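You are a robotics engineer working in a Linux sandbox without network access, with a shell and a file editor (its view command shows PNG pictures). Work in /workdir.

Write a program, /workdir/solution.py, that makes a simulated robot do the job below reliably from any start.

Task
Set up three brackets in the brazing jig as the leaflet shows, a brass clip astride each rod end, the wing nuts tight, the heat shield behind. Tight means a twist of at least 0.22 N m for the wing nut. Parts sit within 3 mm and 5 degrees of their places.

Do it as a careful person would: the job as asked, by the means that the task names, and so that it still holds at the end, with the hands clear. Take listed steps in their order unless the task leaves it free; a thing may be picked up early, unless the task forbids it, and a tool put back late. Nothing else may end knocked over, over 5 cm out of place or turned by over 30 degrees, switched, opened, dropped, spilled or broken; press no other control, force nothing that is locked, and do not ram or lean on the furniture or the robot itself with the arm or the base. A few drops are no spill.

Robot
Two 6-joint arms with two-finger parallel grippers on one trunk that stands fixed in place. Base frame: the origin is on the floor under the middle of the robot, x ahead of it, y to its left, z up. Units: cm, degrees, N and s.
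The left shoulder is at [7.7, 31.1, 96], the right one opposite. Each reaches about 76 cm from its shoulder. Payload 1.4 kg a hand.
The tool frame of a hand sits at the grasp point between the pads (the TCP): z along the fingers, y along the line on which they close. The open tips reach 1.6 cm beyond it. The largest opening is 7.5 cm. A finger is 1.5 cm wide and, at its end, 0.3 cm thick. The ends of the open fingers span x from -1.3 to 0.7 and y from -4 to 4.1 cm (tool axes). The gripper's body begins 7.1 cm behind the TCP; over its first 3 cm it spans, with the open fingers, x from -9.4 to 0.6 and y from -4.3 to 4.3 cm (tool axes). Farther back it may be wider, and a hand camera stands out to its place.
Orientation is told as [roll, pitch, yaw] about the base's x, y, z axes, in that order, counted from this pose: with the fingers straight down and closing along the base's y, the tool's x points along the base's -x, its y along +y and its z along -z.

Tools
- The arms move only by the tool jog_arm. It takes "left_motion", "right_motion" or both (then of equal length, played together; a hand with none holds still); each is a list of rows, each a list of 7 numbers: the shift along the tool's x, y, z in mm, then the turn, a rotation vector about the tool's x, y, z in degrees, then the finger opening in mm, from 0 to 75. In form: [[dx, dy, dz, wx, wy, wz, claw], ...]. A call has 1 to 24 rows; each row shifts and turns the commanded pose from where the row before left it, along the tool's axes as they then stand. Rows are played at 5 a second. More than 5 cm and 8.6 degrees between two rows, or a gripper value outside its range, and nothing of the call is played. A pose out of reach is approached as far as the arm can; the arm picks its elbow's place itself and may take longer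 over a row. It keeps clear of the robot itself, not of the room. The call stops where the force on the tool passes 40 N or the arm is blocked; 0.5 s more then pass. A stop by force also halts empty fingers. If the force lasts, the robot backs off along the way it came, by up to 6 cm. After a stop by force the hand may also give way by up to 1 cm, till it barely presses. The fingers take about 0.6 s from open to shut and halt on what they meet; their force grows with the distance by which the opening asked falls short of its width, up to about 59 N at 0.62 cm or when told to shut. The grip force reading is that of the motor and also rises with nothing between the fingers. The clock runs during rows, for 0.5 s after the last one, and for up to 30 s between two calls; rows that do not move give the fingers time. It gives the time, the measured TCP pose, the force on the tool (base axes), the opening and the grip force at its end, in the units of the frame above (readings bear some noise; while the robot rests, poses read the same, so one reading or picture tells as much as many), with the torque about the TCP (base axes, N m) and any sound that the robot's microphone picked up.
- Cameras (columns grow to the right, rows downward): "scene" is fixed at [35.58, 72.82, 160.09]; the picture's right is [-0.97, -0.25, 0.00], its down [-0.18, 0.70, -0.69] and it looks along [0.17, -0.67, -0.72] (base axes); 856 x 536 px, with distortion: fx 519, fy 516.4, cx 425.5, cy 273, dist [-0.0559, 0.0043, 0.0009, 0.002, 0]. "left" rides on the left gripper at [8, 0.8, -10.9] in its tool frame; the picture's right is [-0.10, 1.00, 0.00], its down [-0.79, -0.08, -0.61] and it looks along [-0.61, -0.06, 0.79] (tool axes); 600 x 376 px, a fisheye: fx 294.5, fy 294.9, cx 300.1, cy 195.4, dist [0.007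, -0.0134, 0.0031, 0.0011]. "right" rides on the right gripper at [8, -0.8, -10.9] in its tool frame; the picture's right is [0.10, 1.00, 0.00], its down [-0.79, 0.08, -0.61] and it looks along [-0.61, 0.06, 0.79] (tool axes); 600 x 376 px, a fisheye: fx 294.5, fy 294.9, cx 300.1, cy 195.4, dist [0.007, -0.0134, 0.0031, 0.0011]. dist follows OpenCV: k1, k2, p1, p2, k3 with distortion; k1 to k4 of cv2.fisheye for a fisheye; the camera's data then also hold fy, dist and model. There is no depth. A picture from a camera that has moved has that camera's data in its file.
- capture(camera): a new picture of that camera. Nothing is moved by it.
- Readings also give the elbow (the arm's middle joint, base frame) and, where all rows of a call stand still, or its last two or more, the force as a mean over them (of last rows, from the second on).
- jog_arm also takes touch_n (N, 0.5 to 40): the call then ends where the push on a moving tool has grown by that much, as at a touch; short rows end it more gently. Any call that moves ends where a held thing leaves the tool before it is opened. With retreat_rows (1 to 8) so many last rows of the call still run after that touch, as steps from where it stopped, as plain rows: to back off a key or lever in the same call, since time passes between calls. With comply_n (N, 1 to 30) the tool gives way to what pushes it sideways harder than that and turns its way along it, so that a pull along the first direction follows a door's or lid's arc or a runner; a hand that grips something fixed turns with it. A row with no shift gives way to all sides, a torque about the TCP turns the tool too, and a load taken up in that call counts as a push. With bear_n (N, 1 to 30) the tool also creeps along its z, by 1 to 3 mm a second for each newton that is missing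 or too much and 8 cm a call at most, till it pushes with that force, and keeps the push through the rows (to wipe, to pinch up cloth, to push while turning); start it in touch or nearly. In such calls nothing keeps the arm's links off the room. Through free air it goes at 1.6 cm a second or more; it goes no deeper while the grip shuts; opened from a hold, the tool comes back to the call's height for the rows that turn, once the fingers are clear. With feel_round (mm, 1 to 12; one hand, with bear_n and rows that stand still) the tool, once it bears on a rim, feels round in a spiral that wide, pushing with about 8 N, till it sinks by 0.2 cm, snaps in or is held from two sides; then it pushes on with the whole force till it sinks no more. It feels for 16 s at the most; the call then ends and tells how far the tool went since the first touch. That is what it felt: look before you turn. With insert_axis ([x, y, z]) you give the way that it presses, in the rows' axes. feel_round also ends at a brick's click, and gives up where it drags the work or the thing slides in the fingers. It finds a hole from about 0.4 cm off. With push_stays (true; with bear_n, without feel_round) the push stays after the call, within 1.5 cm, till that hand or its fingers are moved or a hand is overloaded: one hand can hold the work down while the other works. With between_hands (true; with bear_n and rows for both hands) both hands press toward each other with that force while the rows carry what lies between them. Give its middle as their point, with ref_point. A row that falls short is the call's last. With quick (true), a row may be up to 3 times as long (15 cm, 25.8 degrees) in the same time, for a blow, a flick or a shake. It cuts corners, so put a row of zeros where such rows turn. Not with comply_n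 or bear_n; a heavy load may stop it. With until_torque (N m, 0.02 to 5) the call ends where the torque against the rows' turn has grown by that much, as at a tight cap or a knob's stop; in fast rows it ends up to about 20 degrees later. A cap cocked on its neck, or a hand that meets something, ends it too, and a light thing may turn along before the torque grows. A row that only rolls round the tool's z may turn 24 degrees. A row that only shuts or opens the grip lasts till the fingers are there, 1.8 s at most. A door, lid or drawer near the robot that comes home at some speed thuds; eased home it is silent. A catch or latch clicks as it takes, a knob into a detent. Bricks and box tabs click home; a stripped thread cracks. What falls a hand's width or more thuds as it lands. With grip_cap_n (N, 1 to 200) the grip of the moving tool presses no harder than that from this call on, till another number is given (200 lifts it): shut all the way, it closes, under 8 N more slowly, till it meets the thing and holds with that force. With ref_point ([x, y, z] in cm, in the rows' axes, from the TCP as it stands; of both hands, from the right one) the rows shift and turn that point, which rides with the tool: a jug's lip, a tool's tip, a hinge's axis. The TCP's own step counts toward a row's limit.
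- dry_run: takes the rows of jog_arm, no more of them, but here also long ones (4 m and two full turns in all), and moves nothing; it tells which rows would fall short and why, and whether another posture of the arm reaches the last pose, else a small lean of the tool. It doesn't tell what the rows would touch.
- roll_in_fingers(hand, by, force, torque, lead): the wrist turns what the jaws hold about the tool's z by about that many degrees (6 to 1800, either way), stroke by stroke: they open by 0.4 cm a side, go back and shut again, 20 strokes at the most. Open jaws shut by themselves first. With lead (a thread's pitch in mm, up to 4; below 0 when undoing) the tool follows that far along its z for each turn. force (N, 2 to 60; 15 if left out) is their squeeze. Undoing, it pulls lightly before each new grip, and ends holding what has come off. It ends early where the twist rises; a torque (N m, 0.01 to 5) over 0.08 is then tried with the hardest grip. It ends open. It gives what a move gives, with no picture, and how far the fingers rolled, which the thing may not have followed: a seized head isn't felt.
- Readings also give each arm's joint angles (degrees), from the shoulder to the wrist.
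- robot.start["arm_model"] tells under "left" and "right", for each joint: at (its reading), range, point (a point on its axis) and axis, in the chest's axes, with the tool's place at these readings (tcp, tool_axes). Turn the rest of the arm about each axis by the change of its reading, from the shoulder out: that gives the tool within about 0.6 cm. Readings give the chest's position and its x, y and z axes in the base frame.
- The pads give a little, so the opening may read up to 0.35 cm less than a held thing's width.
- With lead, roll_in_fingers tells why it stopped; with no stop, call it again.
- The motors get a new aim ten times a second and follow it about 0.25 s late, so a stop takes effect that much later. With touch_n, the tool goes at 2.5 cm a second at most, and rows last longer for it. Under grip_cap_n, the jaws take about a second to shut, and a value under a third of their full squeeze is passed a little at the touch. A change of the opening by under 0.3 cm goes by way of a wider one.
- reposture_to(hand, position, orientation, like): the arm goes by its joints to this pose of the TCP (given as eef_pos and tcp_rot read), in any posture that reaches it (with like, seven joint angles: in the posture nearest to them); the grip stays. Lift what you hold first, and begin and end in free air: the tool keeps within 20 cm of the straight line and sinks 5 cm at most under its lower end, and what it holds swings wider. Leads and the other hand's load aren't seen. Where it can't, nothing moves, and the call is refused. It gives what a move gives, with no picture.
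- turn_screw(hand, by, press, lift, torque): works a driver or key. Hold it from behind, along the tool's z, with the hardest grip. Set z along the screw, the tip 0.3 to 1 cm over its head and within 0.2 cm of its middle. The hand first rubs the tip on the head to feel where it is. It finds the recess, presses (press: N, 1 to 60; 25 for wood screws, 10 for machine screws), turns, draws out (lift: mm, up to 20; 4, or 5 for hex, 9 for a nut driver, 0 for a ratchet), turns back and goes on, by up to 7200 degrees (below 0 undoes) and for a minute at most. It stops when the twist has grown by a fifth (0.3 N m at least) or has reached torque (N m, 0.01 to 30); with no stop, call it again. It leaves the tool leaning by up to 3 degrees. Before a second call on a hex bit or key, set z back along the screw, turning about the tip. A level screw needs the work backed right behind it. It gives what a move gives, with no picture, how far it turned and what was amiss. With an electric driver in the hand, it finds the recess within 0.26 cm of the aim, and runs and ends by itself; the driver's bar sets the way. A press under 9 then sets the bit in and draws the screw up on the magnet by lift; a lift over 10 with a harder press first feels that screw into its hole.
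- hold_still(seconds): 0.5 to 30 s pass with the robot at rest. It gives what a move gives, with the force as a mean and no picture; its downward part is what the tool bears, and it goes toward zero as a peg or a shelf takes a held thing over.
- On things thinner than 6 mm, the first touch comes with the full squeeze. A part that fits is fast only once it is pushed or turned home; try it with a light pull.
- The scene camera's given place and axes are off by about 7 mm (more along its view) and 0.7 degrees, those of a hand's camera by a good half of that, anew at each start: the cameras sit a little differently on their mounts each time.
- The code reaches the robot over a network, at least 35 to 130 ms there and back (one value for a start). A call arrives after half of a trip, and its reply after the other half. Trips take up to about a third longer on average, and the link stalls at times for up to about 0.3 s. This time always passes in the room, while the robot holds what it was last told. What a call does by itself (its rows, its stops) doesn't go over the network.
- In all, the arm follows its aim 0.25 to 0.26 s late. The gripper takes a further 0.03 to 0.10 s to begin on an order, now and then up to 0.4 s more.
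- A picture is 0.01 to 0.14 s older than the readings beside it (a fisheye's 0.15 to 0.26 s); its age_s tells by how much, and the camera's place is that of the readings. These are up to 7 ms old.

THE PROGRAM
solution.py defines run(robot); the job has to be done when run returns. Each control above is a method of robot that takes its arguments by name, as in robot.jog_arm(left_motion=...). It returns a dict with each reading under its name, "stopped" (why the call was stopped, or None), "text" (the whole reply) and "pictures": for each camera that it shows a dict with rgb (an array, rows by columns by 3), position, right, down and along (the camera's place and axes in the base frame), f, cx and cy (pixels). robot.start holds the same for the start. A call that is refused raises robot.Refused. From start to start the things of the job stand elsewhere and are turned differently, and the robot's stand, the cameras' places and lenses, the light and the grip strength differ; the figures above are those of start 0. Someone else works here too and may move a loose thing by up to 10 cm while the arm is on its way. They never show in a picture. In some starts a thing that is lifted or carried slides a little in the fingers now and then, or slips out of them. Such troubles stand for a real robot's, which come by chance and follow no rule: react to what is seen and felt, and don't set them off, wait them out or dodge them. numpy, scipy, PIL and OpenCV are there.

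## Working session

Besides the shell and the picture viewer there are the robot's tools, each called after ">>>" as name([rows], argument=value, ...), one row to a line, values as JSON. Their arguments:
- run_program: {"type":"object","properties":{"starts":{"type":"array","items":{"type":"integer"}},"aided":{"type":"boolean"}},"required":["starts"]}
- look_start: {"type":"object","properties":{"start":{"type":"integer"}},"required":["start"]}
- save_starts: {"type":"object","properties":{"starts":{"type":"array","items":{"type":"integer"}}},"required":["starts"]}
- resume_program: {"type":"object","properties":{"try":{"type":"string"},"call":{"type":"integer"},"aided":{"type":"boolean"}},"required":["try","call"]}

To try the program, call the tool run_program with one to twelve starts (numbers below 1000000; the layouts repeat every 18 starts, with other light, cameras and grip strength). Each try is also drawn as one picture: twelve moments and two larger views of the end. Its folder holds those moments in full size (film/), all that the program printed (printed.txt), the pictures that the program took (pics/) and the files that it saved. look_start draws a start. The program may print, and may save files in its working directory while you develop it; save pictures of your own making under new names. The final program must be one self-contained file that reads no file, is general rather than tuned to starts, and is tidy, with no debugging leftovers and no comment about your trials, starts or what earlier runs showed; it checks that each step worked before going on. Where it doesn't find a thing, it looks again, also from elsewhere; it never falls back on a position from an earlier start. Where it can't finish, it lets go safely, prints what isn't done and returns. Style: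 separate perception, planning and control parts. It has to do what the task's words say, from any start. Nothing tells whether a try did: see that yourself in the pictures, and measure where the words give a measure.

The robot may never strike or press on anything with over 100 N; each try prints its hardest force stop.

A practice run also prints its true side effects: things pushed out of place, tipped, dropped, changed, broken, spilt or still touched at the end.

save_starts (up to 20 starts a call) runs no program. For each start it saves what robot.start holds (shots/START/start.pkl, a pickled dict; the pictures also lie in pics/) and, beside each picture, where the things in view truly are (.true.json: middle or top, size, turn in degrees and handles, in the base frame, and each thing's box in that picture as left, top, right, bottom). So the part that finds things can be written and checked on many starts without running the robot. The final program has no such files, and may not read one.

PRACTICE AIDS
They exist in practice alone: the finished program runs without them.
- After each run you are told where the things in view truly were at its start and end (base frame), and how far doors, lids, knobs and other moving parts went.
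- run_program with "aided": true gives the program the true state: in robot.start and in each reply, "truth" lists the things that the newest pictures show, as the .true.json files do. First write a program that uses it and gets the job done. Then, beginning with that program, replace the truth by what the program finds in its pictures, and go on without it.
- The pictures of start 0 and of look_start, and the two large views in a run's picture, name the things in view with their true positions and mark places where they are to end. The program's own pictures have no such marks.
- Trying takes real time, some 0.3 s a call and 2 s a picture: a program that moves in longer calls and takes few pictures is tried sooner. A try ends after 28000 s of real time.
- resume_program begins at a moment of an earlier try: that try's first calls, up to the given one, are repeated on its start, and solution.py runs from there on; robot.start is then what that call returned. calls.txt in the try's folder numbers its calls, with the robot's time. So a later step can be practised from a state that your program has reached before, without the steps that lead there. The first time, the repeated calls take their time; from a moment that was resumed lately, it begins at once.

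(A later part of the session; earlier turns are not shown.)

```bash
cd /workdir && cat src/e_world.py
```

```text
# =============================================================================
# Perception: the things on the table
# =============================================================================

class Terrain:
    """The height of the highest body over each spot of the table."""

    CELL = 0.1
    FIRST, COUNT = np.array([100, -800]), np.array([900, 1600])

    def __init__(self, bodies, below=None):
        self.heights = np.full(self.COUNT, TABLE, np.float32) if below is None else below.heights.copy()
        for shape, where in bodies:
            for cells, _, top in shape.columns(where, self.CELL):
                index = self.index(cells)
                self.heights[index] = np.maximum(self.heights[index], top)
        self._widened = {0: self.heights}

    def index(self, cells):
        return tuple(np.moveaxis(np.clip(cells - self.FIRST, 0, self.COUNT - 1), -1, 0))

    def at(self, points, margin=0.0):
        """The greatest height within a margin of each point."""
        cells = round(margin / self.CELL)
        if cells not in self._widened:
            disc = cv2.getStructuringElement(cv2.MORPH_ELLIPSE if cells < 6 else cv2.MORPH_RECT, (2 * cells + 1,) * 2)
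            self._widened[cells] = cv2.dilate(self.heights, disc)
        return self._widened[cells][self.index(np.rint(points[..., :2] / self.CELL).astype(int))]

    def rest(self, shape, where):
        """The pose in which a body comes to lie when it is let down from a pose."""
        for _ in range(3):
            points, middle = shape.underside(where, 0.1 if shape.radius < 4 else 0.2), carry(where, shape.middle)
            arms = np.c_[np.ones(len(points)), points[:, :2] - middle[:2]]
            lift, along_x, along_y = linprog((1, 0, 0), -arms, points[:, 2] - self.at(points),
                                             bounds=[(None, None), (-0.2, 0.2), (-0.2, 0.2)]).x
            lean = step_pose(np.r_[0, 0, 0, np.degrees([along_y, -along_x, 0])])[:3, :3]
            where = shifted(turned(where, lean, middle), lift * Z)
            if math.hypot(along_x, along_y) < 0.02:
                break
        return where

    def rests(self, shape, where):
        """The distinct poses in which a body comes to lie near a pose: beside an edge, it may be propped up on it."""
        feet, found = carry(where, shape.samples[0]), []
        uneven = self.at(feet, 0.5).max() > self.at(feet).min() + 0.3
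        for shift in [0 * X] + [0.35 * way for way in (X, -X, Y, -Y)] * bool(uneven):
            rest = self.rest(shape, shifted(where, shift))
            if all(angle_between(rest, other) > 5 for other in found):
                found.append(rest)
        return found


def reddish(colours):
    red, green, blue = np.moveaxis(colours, -1, 0)
    return (red > 1.9 * green) & (red > 1.9 * blue) & (red > 30)


def like_poses(kind, where):
    """The poses in which a part sits just as well."""
    step = 10 if kind == "nut" else KINDS[kind][1]
    return [where @ flat_pose(0, 0, 0, yaw) for yaw in range(0, 360, step)]


def attitudes_of(kind):
    """All ways in which a part can lie, also those that look the same."""
    return [attitude @ rot(Z, yaw) for attitude in KINDS[kind][2] for yaw in range(0, 360, KINDS[kind][1])]


def alike(kind, a, b, shift, turn):
    """Whether two poses of a part differ by less than a shift and a turn."""
    near = np.linalg.norm(carry(a, SHAPES[kind].middle) - carry(b, SHAPES[kind].middle)) < shift
    return near and any(angle_between(a @ flat_pose(0, 0, 0, yaw), b) < turn for yaw in range(0, 360, KINDS[kind][1]))


def lying_spread(where, shift, turn):
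    """Covariance, in its own axes, of a part that may be shifted and turned on what it lies on."""
    to_own = adjoint(pose(turn=where[:3, :3].T))
    return to_own @ spread_of((shift, shift, 0.08), (1.5, 1.5, turn)) @ to_own.T


class View:
    """A picture and the hand whose camera took it."""

    def __init__(self, data, hand):
        self.picture, self.camera, self.hand = Picture(data), hand.camera, hand

    def hand_bodies(self):
        return hand_bodies(self.hand.tool.pose, self.hand.opening)

    def pixels(self, points):
        """Where points of the base frame show, and whether they are in the picture."""
        ahead = carry(inverse(self.camera.pose), points)
        pixels = self.picture.pixels(ahead)
        return pixels, self.picture.covers(pixels) & (ahead[..., 2] > 1)

    def range_to(self, point):
        return float(np.linalg.norm(self.camera.pose[:3, 3] - point))


class World:
    """Everything that has been found, kept up to date from pictures."""

    def __init__(self, start):
        self.belief = Belief()
        self.floor = Frame(self.belief, None, np.eye(4), spread_of(0, 0))
        self.hands = {side: Hand(self.belief, self.floor, side, start) for side in SHOULDERS}
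        self.things = []

    def all(self, *kinds):
        return [thing for thing in self.things if thing.kind in kinds]

    @property
    def jig(self):
        return self.all("jig")[0]

    def add(self, kind, where, spread, parent=None):
        parent = parent or self.floor
        self.things.append(Thing(self.belief, parent, kind, inverse(parent.pose) @ where, spread))
        return self.things[-1]

    def terrain(self, without=()):
        lying = [thing for thing in self.things if thing not in without and not self.is_held(thing)]
        return Terrain([thing.body for thing in lying])

    def loose(self, kind):
        return [thing for thing in self.all(kind) if thing.seat is None]

    def is_held(self, thing):
        return any(thing.parent is hand.tool for hand in self.hands.values())

    def take_hold(self, hand, thing, square=None):
        """The fingers have closed on a part; square is the tool's pose on it if both pads lie flat."""
        tool = hand.tool
        thing.seat = None
        thing.attach(tool)
        thing.loosen(spread_of((0.04, 0.4, 0.04), (6.0, 0.7, 6.0)), tool.pose)
        if square is not None:
            held = turned(thing.pose, rot(Z, yaw_of(tool.pose @ inverse(thing.pose @ square))), thing.centre)
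            thing.local = inverse(tool.pose) @ held
            thing.pin(tool.pose @ inverse(square), spread_of((5.0, 0.02, 5.0), (0.3, 30.0, 0.3)), tool, tool.pose)

    def let_go(self, thing, parent):
        thing.attach(parent)
        thing.loosen(spread_of(0.08, 1.0), pose(thing.centre))

    def lose(self, thing):
        """A part is no longer where it was thought to be."""
        thing.attach(self.floor)
        self.things.remove(thing)

    def slide(self, board, motion, grip):
        """A board, and what lies on it, has been moved along the table by a hand that held it at a pose."""
        for thing in self.things:
            local = carry(inverse(board.pose), thing.centre)
            if thing is not board and (np.abs(local[:2]) < (16, 12)).all():
                thing.attach(board)
        shift = carry(motion, grip[:3, 3]) - grip[:3, 3]
        board.local = shifted(turned(board.pose, rot(Z, yaw_of(motion)), grip[:3, 3]), shift * (1, 1, 0))
        board.loosen(spread_of((0.3, 0.3, 0.0), (0.0, 0.0, 2.0)), pose(grip[:3, 3]))

    # ---- following what is known ----

    def screens(self, view, centre, radius, without=()):
        """The bodies that may hide something in a ball from a camera."""
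        eye = view.camera.pose[:3, 3]
        ray, found = unit(centre - eye), view.hand_bodies()
        for thing in self.things:
            offset = thing.centre - eye
            along = np.clip(offset @ ray, 0, view.range_to(centre))
            if thing not in without and np.linalg.norm(offset - along * ray) < radius + thing.shape.radius:
                found.append(thing.body)
        return found

    def fit(self, view, where, bodies, spread, without=(), guesses=3, possible=None):
        """Fit bodies that belong to a pose, given the covariance of that pose against the camera."""
        shape, first = bodies[0]
        screens = self.screens(view, carry(first, shape.middle), shape.radius, without)
        back = inverse(where)
        return best_fit(view.picture, back @ view.camera.pose, [(s, back @ w) for s, w in bodies],
                        [(s, back @ w) for s, w in screens], spread, guesses, possible)

    def take_fit(self, view, frame, where, fit):
        seen = inverse(view.camera.pose) @ where @ fit.motion @ fit.anchor
        self.belief.learn(frame, fit.anchor, view.camera, seen, fit.information, fit.pull)

    def match(self, view, thing, extra=0.0):
        """The fit of a thing in a view, given some more doubt than the belief has.

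        What is held stays between the pads, and the larger parts that sit on the jig count as part of it.
        """
        def possible(motion):
            return not self.is_held(thing) or pad_inset(carry(thing.local @ motion, thing.shape.samples[0])).max() > -0.1

        seated = [part for part in self.all("sheet", "strap") if thing.kind == "jig" and part.seat is not None]
        bodies = [part.body for part in (thing, *seated)]
        return self.fit(view, thing.pose, bodies, thing.spread(view.camera) + extra, [thing, *seated], 5, possible)

    def follow(self, view, thing, enough=0.45):
        """Correct the belief by where a view shows a thing. Gives the fit, or None if it is out of view."""
        fit = self.match(view, thing)
        if fit is not None and fit.merit > enough:
            self.take_fit(view, thing, thing.pose, fit)
        return fit

    def follow_widely(self, view, thing, doubt, axes=None):
        """As follow, but a thing may also have moved by a further doubt, given about some axes."""
        to_own = np.eye(6) if axes is None else adjoint(inverse(thing.pose) @ axes)
        fit, wider = (self.match(view, thing, extra) for extra in (0.0, to_own @ doubt @ to_own.T))
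        if wider and wider.merit > 0.5 and (fit is None or wider.outweighs(fit, 0.06 if fit.merit < 0.65 else 0.14)):
            note("wider", thing.kind, fit and fit.merit, wider.merit, pose_step(wider.motion))
            thing.loosen(doubt, axes)
            fit = wider
        if fit is not None and fit.merit > 0.45:
            self.take_fit(view, thing, thing.pose, fit)
        return fit

    def choose(self, view, thing, poses, doubt):
        """Find a part in one of some poses on the jig, or else near where it was thought to be. Tells if it was seen."""
        play, found = spread_of(*PLAY[thing.kind]), []
        for where in poses:
            to_own = adjoint(inverse(where) @ self.jig.pose)
            blur = to_own @ self.jig.spread(view.camera) @ to_own.T
            found.append((self.fit(view, where, [(thing.shape, where)], play + blur, [thing], 2), where))
        fit, where = max(found, key=lambda pair: pair[0].evidence if pair[0] else 0.0)
        free = self.match(view, thing, doubt)
        note("choose", thing.kind, fit and fit.merit, free and free.merit, fit and free and (free.evidence - fit.evidence) / fit.outline.size)
        if fit and fit.merit > 0.5 and not (free and free.outweighs(fit, 0.14)):
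            thing.attach(self.jig)
            thing.restart(where, play)
        elif free and free.merit > 0.55:
            thing.loosen(doubt)
            fit, where = free, thing.pose
        else:
            return False
        self.take_fit(view, thing, where, fit)
        return True

    def recognise(self, view, thing, fixture, poses, doubt):
        """Find a thing near one of some poses in the frame of a fixture. Tells if it was seen."""
        found = []
        for local in poses:
            where, to_own = fixture.pose @ local, adjoint(inverse(local))
            blur = to_own @ fixture.spread(view.camera) @ to_own.T
            fit = self.fit(view, where, [(thing.shape, where)], doubt + blur, [thing], 4)
            note("recognise", fit and fit.merit, fit and pose_step(fit.motion))
            if fit and fit.merit > 0.6:
                found.append((fit, where))
        if found:
            fit, where = max(found, key=lambda pair: pair[0].evidence)
            if thing not in self.things:
                self.things.append(thing)
            thing.attach(fixture)
            thing.restart(where, doubt)
            self.take_fit(view, thing, where, fit)
        return bool(found)

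    def sits(self, view, thing, seat):
        """Whether a view shows a part on a seat of the jig's frame; one that is just being put there must sit better."""
        def nearest():
            return min(like_poses(thing.kind, self.jig.pose @ seat), key=lambda where: angle_between(where, thing.pose))

        seen = self.choose(view, thing, [nearest()], spread_of(0.3, 4.0))
        if seen and thing.kind == "strap" and thing.seat is None:
            self.check_side_up(view, thing)
        note("sits", thing.kind, pose_step(inverse(nearest()) @ thing.pose))
        limits = (0.5, 9.0) if thing.kind == "nut" else (0.21, 4.2) if thing.seat is None else (0.29, 4.8)
        return seen and alike(thing.kind, thing.pose, nearest(), *limits)

    def follow_fingers(self, view):
        """Correct the camera's place on the hand by where it sees the fingers."""
        tool = view.hand.tool
        held = [(thing.shape, thing.local) for thing in self.things if thing.parent is tool]
        *fingers, palm = hand_bodies(np.eye(4), view.hand.opening)
        fit = best_fit(view.picture, view.camera.local, fingers, held + [palm], tool.spread(view.camera), 5)
        if fit is not None and fit.merit > 0.4:
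            self.take_fit(view, tool, tool.pose, fit)
        return fit and fit.merit

    def follow_fixtures(self, view):
        """Correct the belief by the jig and the boards that are near. A load may have bent the arm further than usual."""
        tool = view.hand.tool
        fixtures = sorted(self.all("jig", "sheet board", "rod board"), key=lambda thing: view.range_to(thing.centre))
        for thing in fixtures:
            fit = self.match(view, thing) if view.range_to(thing.centre) < 55 else None
            if fit is not None and thing is fixtures[0] and fit.outline.size > 40:
                to_own = adjoint(inverse(thing.pose) @ tool.pose)
                wider = self.match(view, thing, to_own @ Hand.BEND @ to_own.T)
                note("fix", thing.kind, fit.merit, wider and wider.merit)
                if wider and wider.outweighs(fit, 0.04):
                    tool.loosen(Hand.BEND)
                    fit = wider
            if fit is not None and fit.merit > 0.55:
                self.take_fit(view, thing, thing.pose, fit)

    def follow_parts(self, view):
        """Correct the loose parts that a view shows, and forget those that are plainly not there."""
        for thing in self.all("sheet", "rod", "clip", "strap", "nut"):
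            if thing.seat is None and not self.is_held(thing) and view.range_to(thing.centre) < 40:
                fit = self.follow(view, thing, 0.5)
                if fit is not None and fit.outline.share > 0.7:
                    thing.merits.append(fit.merit)
                    if fit.merit < 0.42:
                        self.lose(thing)

    # ---- finding what is not known ----

    def find_fixture(self, view, kind, height, xs, ys, yaws):
        """Find the jig or a board anywhere in a region of the table."""
        def bodies(where):
            return [(SHAPES[kind], where)] + [(SHAPES["shield"], where @ IN_HOLDERS)] * (kind == "sheet board")

        tile, best, found = 12.0, [], []
        shifts = grid((tile / 2, tile / 2, 0), 0.5)
        screens = [thing.body for thing in self.things] + view.hand_bodies()
        for x, y, yaw in itertools.product(np.arange(*xs, tile) + tile / 2, np.arange(*ys, tile) + tile / 2, yaws):
            where = flat_pose(x, y, height, yaw)
            outline = Outline(view.picture, view.camera.pose, bodies(where), screens)
            if outline.size > 30:
                scores = outline.match(shifts, 2.0)
                best.append((scores.max(), shifted(where, shifts[scores.argmax()])))
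        for _, where in sorted(best, key=lambda pair: -pair[0])[:6]:
            spread = spread_of((0.5, 0.5, 0.02), (0.05, 0.05, 1.5)) + self.blur_at(view, where)
            fit = self.fit(view, where, bodies(where), spread)
            if fit is not None and fit.merit > 0.55 and fit.outline.share > 0.4:
                found.append((fit, where))
        if found:
            fit, where = max(found, key=lambda pair: pair[0].merit)
            thing = self.add(kind, where, spread_of((3.0, 3.0, 0.02), (0.05, 0.05, 5.0 if len(yaws) > 1 else 0.3)))
            self.take_fit(view, thing, where, fit)
            if kind == "sheet board":
                self.add("shield", thing.pose @ IN_HOLDERS, spread_of((0.05, 0.5, 0.02), (0.1, 0.5, 0.3)), thing)
        return bool(found)

    def blur_at(self, view, where):
        """How unsure it is where a camera shows a pose of the base frame."""
        back = adjoint(inverse(where))
        return back @ self.floor.spread(view.camera) @ back.T

    def candidates(self, view, kind, terrain, middle, spans, attitudes):
        """Poses in a region at which a part of a kind matches the picture's edges best."""
        shape, found = SHAPES[kind], []
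        tile = min(5.0, 2 * max(spans))
        tiles = grid((*np.maximum(np.array(spans) - tile / 2, 0), 0), tile) + (*middle[:2], 0)
        for spot in tiles:
            spot[2] = terrain.at(spot)
            cell = view.range_to(spot) / view.picture.focal[0]
            blur = 1.0 if shape.radius < 12 * cell else 2.0
            shifts = grid((tile / 2, tile / 2, 0), max(1.2 * blur * cell, shape.radius / 20))
            tops = spot + shifts
            tops[:, 2] = terrain.at(tops) + min(shape.middle[2], 0.7)
            pixels, shown = view.pixels(tops)
            shown &= (tops[:, 0] > self.jig.pose[0, 3] + TABLE_EDGE) | (terrain.at(tops) > TABLE + 0.5)
            if kind == "strap":
                shown &= reddish(view.picture.sample(cv2.dilate(view.picture.colours, None), pixels[None])[0])
            if not shown.any():
                continue
            shifts = shifts[shown]
            for index, attitude in enumerate(attitudes):
                period = KINDS[kind][1] if index == 0 else 360
                for yaw in np.arange(0, period, np.clip(60 / shape.radius, 6, 20)):
                    where = pose(turn=rot(Z, yaw) @ attitude)
                    feet = carry(where, [*shape.samples[0][::max(1, len(shape.samples[0]) // 40)], shape.middle])
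                    where[:3, 3] = spot - (*carry(where, shape.middle)[:2], feet[:, 2].min())
                    outline = Outline(view.picture, view.camera.pose, [(shape, where)])
                    if outline.size > 4:
                        feet = feet + where[:3, 3] + shifts[:, None] * (1, 1, 0)
                        shifts[:, 2] = (terrain.at(feet) - feet[..., 2]).max(1)
                        scores = outline.match(shifts, blur, 40)
                        found.append((scores.max(), index, shifted(where, shifts[scores.argmax()])))
        return sorted(found, key=lambda row: -row[0])

    def unexplained(self, view, without=()):
        """A view with the edges of the fingers and of all known things wiped out."""
        *fingers, palm = view.hand_bodies()
        bodies = [thing.body for thing in self.things if thing not in without] + fingers
        rest = copy.copy(view)
        rest.picture = view.picture.without(Outline(view.picture, view.camera.pose, bodies, [palm]).strokes)
        return rest

    def sightings(self, view, kind, middle, spans, attitudes, without=()):
        """Fits of parts of a kind in a region that no known thing explains, the best first, with their poses."""
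        shape, terrain, bare = SHAPES[kind], self.terrain(without), self.unexplained(view, without)
        found, tried = [], []
        for _, _, where in self.candidates(bare, kind, terrain, middle, spans, attitudes):
            rivals = [other for other in tried if alike(kind, where, other, shape.radius, 181)]
            if len(rivals) < (4 if max(spans) > 1 else 7) and not any(alike(kind, where, other, 0.4 * shape.radius, 30) for other in rivals):
                tried.append(where)
            if len(tried) == 16:
                break
        likely = [thing.pose for thing in without] + tried[:4]
        poses = [rest for where in likely for rest in terrain.rests(shape, where)]
        for where in poses + [terrain.rest(shape, where) for where in tried[4:]]:
            fit = self.fit(bare, where, [(shape, where)], lying_spread(where, 0.3, 20 / math.sqrt(shape.radius)), without, 2)
            if fit is not None and fit.outline.share > 0.4:
                found.append((fit, where))
        return sorted(found, key=lambda pair: -pair[0].evidence)

    def discover(self, view, kind, middle, spans, attitudes, glimpses=False):
        """Add the parts of a kind that a view plainly shows in a region; those of which it has a glimpse are in doubt."""
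        added, taken = [], [other.centre for other in self.all(kind)]
        for fit, where in self.sightings(view, kind, middle, spans, attitudes):
            centre, whole = carry(where @ fit.motion, SHAPES[kind].middle), fit.outline.share > 0.7
            if fit.merit > 0.58 and all(np.linalg.norm(other - centre) > SHAPES[kind].radius for other in taken):
                taken.append(centre)
                if whole or (glimpses and fit.merit > 0.7):
                    added.append(self.add(kind, where, lying_spread(where, 3.0, 20.0)))
                    self.take_fit(view, added[-1], where, fit)
                    added[-1].merits.append(fit.merit if whole else 0.55)
        return added

    def check_side_up(self, view, strap):
        """Only its feet tell which way up a strap is. Turn it over in the belief if they are seen on the other side."""
        spread = strap.spread(view.camera) + spread_of(0.08, 1.0)
        now, over = (self.fit(view, where, [(strap.shape, where)], spread, [strap], 0)
                     for where in (strap.pose, strap.pose @ STRAP_OVER))
        if now and over and over.merit > max(now.merit + 0.04, 0.65):
            note("over", now.merit, over.merit)
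            strap.turn_axes(STRAP_OVER)
            if not self.is_held(strap):
                strap.restart(self.terrain([strap]).rest(strap.shape, strap.pose), lying_spread(strap.pose, 0.5, 4.0))
            self.follow(view, strap)

    def reconsider(self, view, thing):
        """Check from near by whether a loose part lies otherwise than was thought; forget it if it is gone."""
        kind = thing.kind
        if kind == "shield":
            return self.follow(view, thing, 0.6) is not None
        fit = self.follow_widely(view, thing, lying_spread(thing.pose, 0.3, 4.0))
        merit = fit.merit if fit else 0.0
        if merit < 0.6 or (not thing.revised and (merit < 0.8 or kind == "clip")):
            thing.revised = True
            attitudes = KINDS[kind][2] if merit < 0.6 or tilt_of(thing.pose) > 45 else [UPRIGHT]
            for other, where in self.sightings(view, kind, thing.centre, (0.5, 0.5), attitudes, [thing])[:1]:
                note("other", kind, merit, other.merit, angle_between(where, thing.pose))
                if other.merit > 0.58 and (fit is None or other.outweighs(fit, 0.03)):
                    turn = min((flat_pose(0, 0, 0, yaw) for yaw in range(0, 360, KINDS[kind][1])),
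                               key=lambda turn: angle_between(where @ turn, thing.pose))
                    thing.restart(where, lying_spread(where, 3.0, 20.0))
                    self.take_fit(view, thing, where, other)
                    thing.turn_axes(turn)
                    merit = other.merit
        if kind == "strap" and merit > 0.5:
            self.check_side_up(view, thing)
        thing.merits.append(merit)
        if merit <= 0.5:
            self.lose(thing)
        return merit > 0.5
```

```bash
cd /workdir && cat src/f_planning.py
```

```text
# =============================================================================
# Planning: where the parts belong, how to hold them and which way to go
# =============================================================================

def seats(kind):
    """The places of a kind of part in the jig's frame, the farthest from its board first."""
    if kind == "shield":
        return [flat_pose(FORK_X, 0, 0)]
    spots = {"sheet": [(-6.19, -0.07, 0.77)], "rod": [(-0.11, 0, 0.98)], "strap": [(0, 0, 1.19)], "nut": [(0, 0, 2.57)],
             "clip": [(-5.0, -2.42, 0.98), (-5.0, 2.42, 0.98)]}[kind]
    stations = STATIONS[::-1] if kind in ("sheet", "clip") else STATIONS
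    return [flat_pose(x, station + y, z) for station in stations for x, y, z in spots]


STATION_NAMES = dict(zip(("the left bracket", "the middle bracket", "the right bracket"), STATIONS))


def station_of(seat):
    return min(STATION_NAMES, key=lambda name: abs(STATION_NAMES[name] - seat[1, 3]))


def landing(kind, index):
    """Where a part is put down: a nut on the start of its thread, a strap turned against the drag of its nut."""
    return seats(kind)[index] @ flat_pose(0, 0, THREAD * (kind == "nut"), 1.5 * (kind == "strap"))


# Two opposite faces of a part: their normal, distance, extent along the part and in height, how far
# above the part's bottom the finger tips may end, and what is lost by choosing them.
Pinch = collections.namedtuple("Pinch", "axis width along heights depths cost")
PINCHES = {
    "sheet": [Pinch(X, 4.82, (-3.1, 4.9), (0, 0.2), (-0.45, 0.02), 0)],
    "rod": [Pinch(Y, 5.44, (-5.8, 3.1), (0.25, 0.35), (-0.35, 0.05), 0)],
    "clip": [Pinch(Y, 1.0, (-0.6, 0.6), (0, 0.7), (0.12,), 0), Pinch(X, 1.2, (-0.5, 0.5), (0, 0.82), (0.12,), 1.0)],
    "strap": [Pinch(Y, 6.38, (-1, 1), (0, 1.38), (0.25,), 0),
              Pinch(X, 2.0, (-3.19, 3.19), (0.39, 1.38), (0.25, 0.6), 0.3)],
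    "nut": [Pinch(Y, 1.7, (-0.02, 0.02), (0, 1.03), (0.15,), 0), Pinch(X, 3.82, (-0.19, 0.19), (1.19, 1.76), (0.7,), 1.5)],
}
SPARE = 0.55
Grasp = collections.namedtuple("Grasp", "tool width cost")


def hand_points():
    """Points on a finger, and on the palm and the camera with its stalk."""
    edges = FINGERS[1].samples[0]
    cells = np.round(edges / np.where(edges[:, 2:] > 0.3, 0.28, 0.9)).astype(int)
    finger = np.r_[FINGERS[1].pieces[0][3], edges[np.unique(cells, axis=0, return_index=True)[1]]]
    palm = np.r_[box(np.linspace(-9.4, 0.9, 6), np.linspace(-4.6, 4.6, 5), (-6.8,)), box((-9.4, 0.9), (-6, 0, 6), (-10, -14))]
    camera = np.array([8.6, 0.0, -11.7]) + grid((1, 1, 1), 1) * (1.1, 1.9, 1.1) @ rot(Y, 38)
    return finger, np.r_[palm, camera, box((2, 4, 6), (0,), (-11.5,)), box((-7.5, -1.3), (-3.2, 3.2), (-17, -20))]


FINGER_POINTS, BODY_POINTS = hand_points()


def finger_points(openings):
    """Points on both fingers for one opening or many."""
    points = FINGER_POINTS + np.asarray(openings)[..., None, None] / 2 * Y
    return np.concatenate([points, points * (1, -1, 1)], -2)


def carry_all(tools, points):
    return points @ tools[:, :3, :3].transpose(0, 2, 1) + tools[:, None, :3, 3]


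def grasps_of(kind, up=Z):
    """Ways to hold a part that lies with the given direction of its own frame up."""
    shape, found = SHAPES[kind], []
    for pinch, sign in itertools.product(PINCHES[kind], (1, -1)):
        if abs(pinch.axis @ up) > 0.3:
            continue
        upward = unit(up - pinch.axis * (pinch.axis @ up))
        axes = np.array([np.cross(sign * pinch.axis, upward), sign * pinch.axis, upward]).T
        spans = box(np.linspace(*pinch.along, 2 + round(np.ptp(pinch.along) / 0.08)), (0,), np.linspace(*pinch.heights, 9))
        face = (spans[:, :1] * (X + Y - pinch.axis) + spans[:, 2:] * Z) @ axes
        bottom, middle = (shape.corners @ upward).min(), shape.middle @ axes[:, 0]
        ahead = np.arange(face[:, 0].min() - 0.6, face[:, 0].max() + 0.6, 0.1)
        for tilt, depth in itertools.product(range(-20, 56, 5), pinch.depths):
            pad = PAD @ leaning(0, tilt).T
            lowest = pad[pad[:, 2].argmin()]
            places = box(ahead, (0,), (bottom + depth,)) - lowest
            cover = np.clip(pad_inset((face - places[:, None]) @ leaning(0, tilt)) / 0.25, 0, 1) + 1e-9
            centre = cover @ face / cover.sum(1)[:, None]
            width = np.sqrt((cover * ((face - centre[:, None]) ** 2).sum(2)).sum(1) / cover.sum(1))
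            firm = np.minimum(width, 0.45) * cover.max(1) + 1e-6
            costs = pinch.cost + (0.15 + 0.07 * np.abs(centre[:, 0] - middle)) / firm + 0.3 * ((tilt - 25) / 30) ** 2
            bins = np.round((centre[:, 0] - middle) / 1.2)
            for index in (np.where(bins == which, costs, np.inf).argmin() for which in np.unique(bins)):
                if costs[index] < 8:
                    found.append(Grasp(pose(axes @ places[index], axes @ leaning(0, tilt)), pinch.width, costs[index]))
    return found


def opening_for(width):
    return np.minimum(np.asarray(width) + 2 * SPARE, 7.5)


def tool_costs(hand, terrain, tools, widths, openings, margin=1.2):
    """How awkward each tool pose is for an arm that comes from above; infinite where it cannot be."""
    room = hand.readings_for(tools)[1]
    costs = np.full(len(tools), np.inf)
    near = np.flatnonzero((room > 2) & (tools[:, 2, 2] < -0.5))
    for rows in np.array_split(near, 1 + len(near) // 2000):
        above = tools[rows].copy()
        above[:, 2, 3] += 2.5
        spare = np.minimum(room[rows], hand.readings_for(above)[1] + 2)
        body = carry_all(tools[rows], BODY_POINTS)
        clear = (body[..., 2] - terrain.at(body, margin)).min(1)
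        good = (spare > 2) & (clear > 0.4) & (body[..., 0].min(1) > NEAREST)
        rows, spare, clear = rows[good], spare[good], clear[good]
        fingers = carry_all(tools[rows], np.concatenate([finger_points(widths[rows]), finger_points(openings[rows])], 1))
        tight, loose = ((fingers[..., 2] - terrain.at(fingers, gap)).min(1) for gap in (0.1, 0.4))
        costs[rows] = np.where(tight < 0, np.inf, 2.0 * (loose < 0) + 4.0 * np.maximum(1 - spare / 14, 0) ** 2
                               + np.maximum(1.4 - clear, 0))
    return costs


def slants(kind):
    """Turns (about the upright, then about the hand's way ahead) by which a hand may be off square at a part."""
    skews, rolls = {"sheet": ((10, 20, 30), ()), "strap": ((10, 20, 30, 40), (8, 15, 22, 29))}.get(kind, ((), ()))
    return list(itertools.product([0, *skews, *-np.array(skews)], [0, *rolls, *-np.array(rolls)]))


def slanted(tools, skew, roll):
    """Tool poses after such a turn about their finger tips."""
    rolls = Rotation.from_rotvec(roll * unit(np.cross(tools[:, :3, 1], Z)), degrees=True).as_matrix()
    out = tools.copy()
    out[:, :3, :3] = rot(Z, skew) @ rolls @ tools[:, :3, :3]
    out[:, :3, 3] += (tools - out)[:, :3, :3] @ PAD[0]
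    return out


def is_rolled(thing, tool):
    """Whether one finger is lower than the other beside a part that lies level."""
    return abs(tool[2, 1]) > 0.17 and np.abs(thing.pose[2, :3]).max() > 0.995 and thing.kind == "strap"


def lies_behind(world, thing):
    """Whether a part lies on the table beyond the jig and the boards, where the hand has little room."""
    return thing.centre[0] > world.jig.pose[0, 3] + 10 and carry(thing.pose, thing.shape.corners)[:, 2].min() < TABLE + 0.4


Leg = collections.namedtuple("Leg", "side grasp tool opening goal cost")


class Carrier:
    """Finds how to bring a part to its seat, if need be by way of other spots and the other arm."""

    LEG_COST = 6.0
    FIRST_TWIST = 80

    def __init__(self, world, thing):
        self.world, self.thing = world, thing
        self.terrain = world.terrain(without=[thing])

    def rests(self):
        """Poses in which the part can be put down meanwhile, upright or the way it lies."""
        world, thing, kind = self.world, self.thing, self.thing.kind
        if kind in ("sheet", "rod"):
            taken = [other.seat for other in world.all(kind)]
            return [world.jig.pose @ seat for index, seat in enumerate(seats(kind)) if index not in taken]
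        spots = [carry(world.jig.pose, box((-1.5, 1.5), (-5.75, 5.75, -15.3, 15.3), (0,)))]
        spots += [carry(board.pose, box((-9, -5, -1, 3), (-8, 0, 8), (0,))) for board in world.all("sheet board", "rod board")]
        lying = max(attitudes_of(kind), key=lambda attitude: attitude[2] @ thing.pose[2, :3])
        found = []
        for attitude in [UPRIGHT] + [lying] * bool(tilt_of(lying) > 45):
            corners = thing.shape.corners @ attitude.T
            low, high = corners.min(0), corners.max(0)
            footprint = box(*np.linspace(low - 0.5, high + 0.5, 9).T[:2], (0,))
            for spot, yaw in itertools.product(np.concatenate(spots), range(0, 360, 20)):
                ground = flat_pose(*spot, yaw)
                if np.abs(self.terrain.at(carry(ground, footprint), 0.3) - spot[2]).max() < 0.15:
                    found.append(ground @ pose(-low[2] * Z, attitude))
        return found

    def costs(self, hand, goals, rests, grasps):
        """For each pose of the part and each grasp, the cost of the hand being there; a nut must also be twisted."""
        tools = np.array(goals + rests)[:, None] @ np.array([grasp.tool for grasp in grasps])
        widths = np.tile([grasp.width for grasp in grasps], len(tools))
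        costs = tool_costs(hand, self.terrain, tools.reshape(-1, 4, 4), widths, opening_for(widths)).reshape(len(tools), -1)
        if self.thing.kind == "nut":
            turns = [np.roll(costs[:len(goals)], step, 0) for step in range(self.FIRST_TWIST // 10 + 1)]
            costs[:len(goals)] = np.max(turns, 0)
        return costs

    def picks(self, grasps):
        """Slant by slant, the tool poses in which the part can be taken as it lies, with their openings and costs.

        A rolled hand has its lower finger on the table, and needs both finger tips well beside the part.
        """
        thing = self.thing
        square, widths = thing.pose @ np.array([grasp.tool for grasp in grasps]), np.array([grasp.width for grasp in grasps])
        bottom = carry(thing.pose, thing.shape.corners)[:, 2].min()
        for skew, roll in slants(thing.kind):
            tools, slope = slanted(square, skew, roll), abs(math.tan(math.radians(skew)))
            spans = widths * math.hypot(1, slope) + (2.0 if thing.kind == "strap" else 1.0) * slope
            good = (np.abs(square[:, 2, 1]) < 0.3) & (spans < 7.2)
            if roll:
                tools[:, 2, 3] += bottom + 0.15 - carry_all(tools, finger_points(opening_for(spans)))[..., 2].min(1)
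                tips = carry_all(inverse(thing.pose) @ tools, PAD[0] + np.array([Y, -Y]))
                good &= np.abs(tips[..., 1]).max(1) < 3.0
            cost = (skew != 0) + (skew / 15) ** 2 + (roll != 0) + (roll / 13) ** 2
            yield tools, widths, opening_for(spans), np.where(good, cost, np.inf)

    def pick_costs(self, hand, grasps):
        """For each grasp the least cost of taking the part, with the tool's pose and opening for that."""
        options, margin = [], 0.5 if lies_behind(self.world, self.thing) else 1.2
        for tools, widths, openings, costs in self.picks(grasps):
            options.append((costs + tool_costs(hand, self.terrain, tools, widths, openings, margin), tools, openings))
            if self.thing.kind == "strap" and options[0][0].min() < 1:
                break
        costs, tools, openings = (np.array(column) for column in zip(*options))
        best = costs.argmin(0), np.arange(len(grasps))
        return costs[best], tools[best], openings[best]

    def plan(self, seat, relays):
        """The first leg of the cheapest way to a seat, or None. A part that is held stays in that grasp."""
        thing, hands = self.thing, self.world.hands
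        grasps = grasps_of(thing.kind)
        if tilt_of(thing.pose) > 15:
            grasps = grasps + grasps_of(thing.kind, thing.pose[2, :3])
        goals, rests = like_poses(thing.kind, seat), self.rests() if relays else []
        poses, to_go = goals + rests, np.r_[np.zeros(len(goals)), np.full(len(rests), np.inf)]
        own = np.array([grasp.cost for grasp in grasps]) + self.LEG_COST
        there = np.array([self.costs(hand, goals, rests, grasps) for hand in hands.values()])
        for _ in range(2):
            onward = (there + to_go[:, None]).min(1) + own
            to_go = np.minimum(to_go, (there + onward[:, None]).min((0, 2)))
        legs = []
        for (side, hand), costs in zip(hands.items(), there):
            if thing.parent is hand.tool:
                grasp = Grasp(inverse(thing.local), hand.opening, 0.0)
                totals = self.costs(hand, goals, rests, [grasp])[:, 0] + to_go + self.LEG_COST
                legs.append(Leg(side, grasp, hand.tool.pose, hand.opening, poses[totals.argmin()], totals.min()))
            elif not self.world.is_held(thing):
                picks, tools, openings = self.pick_costs(hand, grasps)
                totals = costs + to_go[:, None] + own + picks
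                goal, grasp = np.unravel_index(totals.argmin(), totals.shape)
                legs.append(Leg(side, grasps[grasp], tools[grasp], openings[grasp], poses[goal], totals.min()))
        best = min(legs, key=lambda leg: leg.cost)
        return best if np.isfinite(best.cost) else None

    def straight(self, seat):
        """The leg that goes straight to a seat, unless that is awkward."""
        leg = self.plan(seat, False)
        return leg if leg is not None and leg.cost < 2 * self.LEG_COST else None

    def best(self, seat):
        """The first leg of a good way to a seat."""
        return self.straight(seat) or self.plan(seat, True)


def next_leg(world, kind, seat):
    """The loose part that best goes to a seat, with its first leg; None if there is no way for any.

    What lies on the jig goes first, and what is in doubt or has failed goes last.
    """
    def rank(thing):
        return thing.centre[2] < JIG_TOP, thing.failures // 2, thing.merit < 0.58

    for _, group in itertools.groupby(sorted(world.loose(kind), key=rank), rank):
        carriers = [Carrier(world, thing) for thing in group]
        for relays in (False, True):
            legs = [(carrier.thing, carrier.best(seat) if relays else carrier.straight(seat)) for carrier in carriers]
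            legs = [(thing, leg) for thing, leg in legs if leg is not None]
            if legs:
                return min(legs, key=lambda pair: pair[1].cost + pair[0].centre[0] * (0.4 if kind == "sheet" else 0.02))
    return None


Sweep = collections.namedtuple("Sweep", "side tilt first last")
NUT_OPENING = 6.0


def nut_grip(foot, azimuth, tilt):
    """The tool's pose when it holds a nut by the hub; foot is the middle of the nut's underside."""
    axes, slope = leaning(azimuth, tilt), math.tan(math.radians(tilt))
    return pose(foot + 0.45 * Z - min(0.25 * (1 / slope - slope), 0.6) * rot(Z, azimuth) @ X - axes @ PAD[0], axes)


def best_sweep(world, nut, foot):
    """The arm, its tilt and the azimuths between which it can turn a nut clockwise farthest."""
    terrain, azimuths, found = world.terrain([nut]), np.arange(150, -151, -5), []
    for (side, hand), tilt in itertools.product(world.hands.items(), range(15, 60, 5)):
        tools = np.array([nut_grip(foot, azimuth, tilt) for azimuth in azimuths])
        costs = tool_costs(hand, terrain, tools, np.full(len(tools), 1.7), np.full(len(tools), NUT_OPENING))
        room = np.minimum(hand.readings_for(tools)[1], 20) * np.isfinite(costs)
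        for first, count in itertools.product(range(len(tools)), range(13, 30)):
            least = room[first:first + count].min()
            if first + count <= len(tools) and least > 3:
                merit = 2.5 * count - 30 * (count < 22) - tilt / 2 + least
                found.append((merit, Sweep(side, tilt, azimuths[first], azimuths[first + count - 1])))
    return max(found)[1] if found else None


# By which arm a board is slid, and the middles and width of the ribs by which it can be held.
Handle = collections.namedtuple("Handle", "side xs ys width opening")
HANDLES = {"sheet board": Handle("left", PEDESTALS, (3.6, 5.0, 6.5), 2.48, 5.0),
           "rod board": Handle("right", (2.5,), (0.0, -3.0, 3.0), 0.96, 3.0)}
SQUARE_REACH = 55.5


def board_shift(world, board, ahead):
    """How far to draw a board for a square grip on what lies some way ahead of its middle.

    The middle stays well on the table.
    """
    nearest = max(SQUARE_REACH - ahead, world.jig.pose[0, 3] + TABLE_EDGE + 4.5)
    return min(nearest - board.pose[0, 3], 0.0) * X


def board_grip(world, board, shift):
    """The tool's pose, in a board's frame, on a free rib by which the board can be shifted."""
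    handle, terrain, found = HANDLES[board.kind], world.terrain(), []
    hand = world.hands[handle.side]
    for x, y, azimuth, tilt in itertools.product(handle.xs, handle.ys, (90, -90), range(-10, 40, 10)):
        axes = leaning(azimuth, tilt)
        pad = PAD @ axes.T
        grip = pose((x, y, 0.2) - pad[pad[:, 2].argmin()], axes)
        tools = np.array([shifted(board.pose @ grip, share * shift) for share in (0, 0.5, 1)])
        cost = tool_costs(hand, terrain, tools[:1], np.array([handle.width + 0.9]), np.array([handle.opening]))[0]
        room, body = hand.readings_for(tools)[1].min(), carry_all(tools, BODY_POINTS)
        if np.isfinite(cost) and room > 4 and (body[..., 2] - terrain.at(body, 1.2)).min() > 0.4:
            found.append((cost + abs(tilt) / 15 + abs(y) / 3 - min(room, 20) / 5 - x / 10, grip))
    return min(found, key=lambda pair: pair[0])[1] if found else None


SHIELD_TOP = 7.6
SHIELD_END = 11.5
# By its lean, where the middle of the shield's underside comes to rest in the forks: ahead of its seat and above it.
FORK_RESTS = np.array([(0, 0, 0), (5, 0.09, 0.05), (10, 0.1, 1.08), (20, 0.13, 1.61), (30, 0.19, 1.84), (45, 0.48, 2.09)])


def shield_grip(along, slant, side):
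    """The tool's pose in the shield's frame when it holds the top edge."""
    axes = rot(X, slant) @ leaning(90 * side, 0)
    pad = PAD @ axes.T
    return pose((0, along, SHIELD_TOP - 1.8) - pad[pad[:, 2].argmin()] * (0, 1, 1), axes)


def leaned(where, lean, height=0.0):
    """A pose with its top turned toward the robot, about a point at some height of its own."""
    return turned(where, rot(where[:3, 1], -lean), carry(where, height * Z))


def in_forks(lean):
    """The shield's pose on the jig when it has been let down into the forks at a lean."""
    ahead, height = (np.interp(lean, FORK_RESTS[:, 0], column) for column in FORK_RESTS.T[1:])
    return leaned(flat_pose(FORK_X + ahead, 0, height), lean)


def one_end_in_forks(lean, end):
    """As in_forks, but only one end is down, and the other is still above the wall of its fork."""
    level = in_forks(lean)
    lift = 2.5 - carry(level, SHAPES["shield"].corners)[:, 2].min()
    return turned(level, rot(X, -end * math.degrees(lift / (2 * SHIELD_END))), carry(level, end * SHIELD_END * Y))


def cocked(end):
    """The shield's pose on the jig when it stands in the forks with one end on top of the wall."""
    return turned(flat_pose(FORK_X, 0.3 * end, 0), rot(X, 4.9 * end), np.array([FORK_X, (0.3 - SHIELD_END) * end, 0]))


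def end_push(world, shield, end):
    """An arm and the pose in which its shut fingers touch an end face of the shield; None if there is none."""
    terrain, points, found = world.terrain([shield]), finger_points(0.0), []
    spot, outward = carry(shield.pose, (0, end * SHIELD_END, 2.0)), end * world.jig.pose[:3, 1]
    for (side, hand), azimuth, tilt in itertools.product(world.hands.items(), range(-60, 61, 10), range(10, 65, 5)):
        tool = pose(spot - leaning(azimuth, tilt) @ PAD[:2].mean(0), leaning(azimuth, tilt))
        local = carry(inverse(shield.pose) @ tool, points)
        beside = local[np.abs(local[:, 0]) < 0.7]
        lap = (SHIELD_END - end * beside[:, 1]).max()
        tools = np.array([shifted(tool, (lap + way) * outward) for way in (-0.8, 0.8)])
        cost = tool_costs(hand, terrain, tools, np.zeros(2), np.zeros(2)).max()
        found.append((cost + 4 * lap + tilt / 50, side, shifted(tool, lap * outward)))
    cost, side, tool = min(found, key=lambda row: row[0])
    return (side, tool) if np.isfinite(cost) else None


def near_tip(tool, opening):
    """The corner of the near finger's tip that touches a shield in front of it."""
    tips = carry(tool, PAD[:2] - math.copysign(opening / 2, tool[0, 1]) * Y)
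    return tips[tips[:, 0].argmax()]


def righting_tool(grip, lean, opening):
    """The tool's pose on the jig when the tip of the near finger has pushed the shield upright."""
    tool = pose((0, grip[1, 3], 0), rot(Y, -lean) @ grip[:3, :3])
    return shifted(tool, (np.array([FORK_X - 0.45, 0, 6.0]) - near_tip(tool, opening)) * (1, 0, 1))


ShieldPlan = collections.namedtuple("ShieldPlan", "side grip first_lean lean last_lean")
RIGHTING_OPENING = 3.3


def plan_shield(world, shield):
    """A grip on the shield, and the leans with which the hand can take it, set it in the forks and right it."""
    jig, terrain, found = world.jig.pose, world.terrain([shield]), []

    def least_lean(hand, leans, tool_at):
        tools = np.array([[shifted(tool_at(lean), height * Z) for height in (0, 2)] for lean in leans])
        body = carry_all(tools[:, 0], BODY_POINTS)
        good = (hand.readings_for(tools)[1].min(1) > 2.5) & ((body[..., 2] - terrain.at(body, 1.2)).min(1) > 0.4)
        return leans[good.argmax()] if good.any() else np.inf

    for (side, hand), along, slant, flip in itertools.product(world.hands.items(), (0, 4, -4, 8, -8), range(-30, 31, 15), (1, -1)):
        grip = shield_grip(along, slant, flip)
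        first = least_lean(hand, range(0, 9, 2), lambda lean: leaned(shield.pose, lean, SHIELD_TOP - 1) @ grip)
        lean = least_lean(hand, [0, 2, 4, *range(12, 49, 2)], lambda lean: jig @ in_forks(lean) @ grip)
        last = least_lean(hand, range(min(lean, 48), 61, 2), lambda lean: jig @ righting_tool(grip, lean, RIGHTING_OPENING))
        cost = lean + 15 * (lean > 4) + last / 2 + 4 * max(first - 4, first / 4) + 1.2 * abs(along) + abs(slant) / 10
        found.append((cost, ShieldPlan(side, grip, first, lean, last)))
    cost, plan = min(found, key=lambda pair: pair[0])
    return plan if np.isfinite(cost) else None


def viewpoint(hand, terrain, target, near, turn=0.0, level=0.0):
    """A tool pose, not lower than a level, from which the camera sees a spot steeply and from about some way off."""
    mount, offset = hand.camera.local, target - hand.base.pose[:3, 3]
    tools, costs = [], []
    for swing, tilt, off in itertools.product((0, -20, 20, -40, 40), range(-10, 55, 5), (10, 20)):
        axes = leaning(math.degrees(math.atan2(offset[1], offset[0])) + swing, tilt)
        ray = axes @ mount[:3, :3] @ rot(X, off) @ Z
        for way in near + np.arange(0, 25, 2.0):
            tools.append(pose(target - way * ray - axes @ mount[:3, 3], axes))
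            costs.append(way / near / math.sqrt(max(-ray[2], 0.1)) + abs(swing - turn) / 60 - off / 50)
    tools = np.array(tools)
    points = carry_all(tools, np.r_[finger_points(7.5), BODY_POINTS])
    clear = (points[..., 2] - np.maximum(terrain.at(points, 2.5) + 2.5, level)).min(1) > 0
    good = clear & (hand.readings_for(tools)[1] > 5) & (points[..., 0].min(1) > NEAREST + 3)
    rays = (tools @ mount)[:, :3, 3] - target
    sight = target + unit(rays)[:, None] * np.arange(3.5, 14, 0.7)[:, None]
    hidden = (sight[..., 2] < terrain.at(sight, 0.8)).any(1) & (target[2] < JIG_TOP - 4)
    return tools[np.where(good, costs + 1.5 * hidden, np.inf).argmin()] if good.any() else None


def raised(hand, joints, level):
    """Joint angles that hold the tool straight above its place at a height, or drawn in if that is too far."""
    tool = hand.tool_at(joints)
    rise = level - tool[2, 3]
    inward = unit((hand.base.pose[:3, 3] - tool[:3, 3]) * (1, 1, 0))
    for draw in (0, 0.15, 0.3, 0.5, 0.8) if rise > 0 else ():
        found, room = hand.readings_for(shifted(tool, rise * (Z + draw * inward)))
        if room > 0:
            return found
    return joints - (0, max(rise, 0) * 1.3, 0, 0, 0, 0)


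def route(hand, terrain, start, goal, points):
    """Two poses of the arm between which it can swing from above one place to above another."""
    heights = [hand.tool_at(joints)[2, 3] for joints in (start, goal)]
    for level in np.arange(min(heights), 125, 2.5):
        first, last = (raised(hand, joints, level) for joints in (start, goal))
        count = 2 + round(np.abs(last - first).max() / 3)
        swept = carry_all(np.array([hand.tool_at(joints) for joints in np.linspace(first, last, count)]), points)
        if (swept[..., 2] - terrain.at(swept, 2.5)).min() > 2.0:
            break
    return first, last
```

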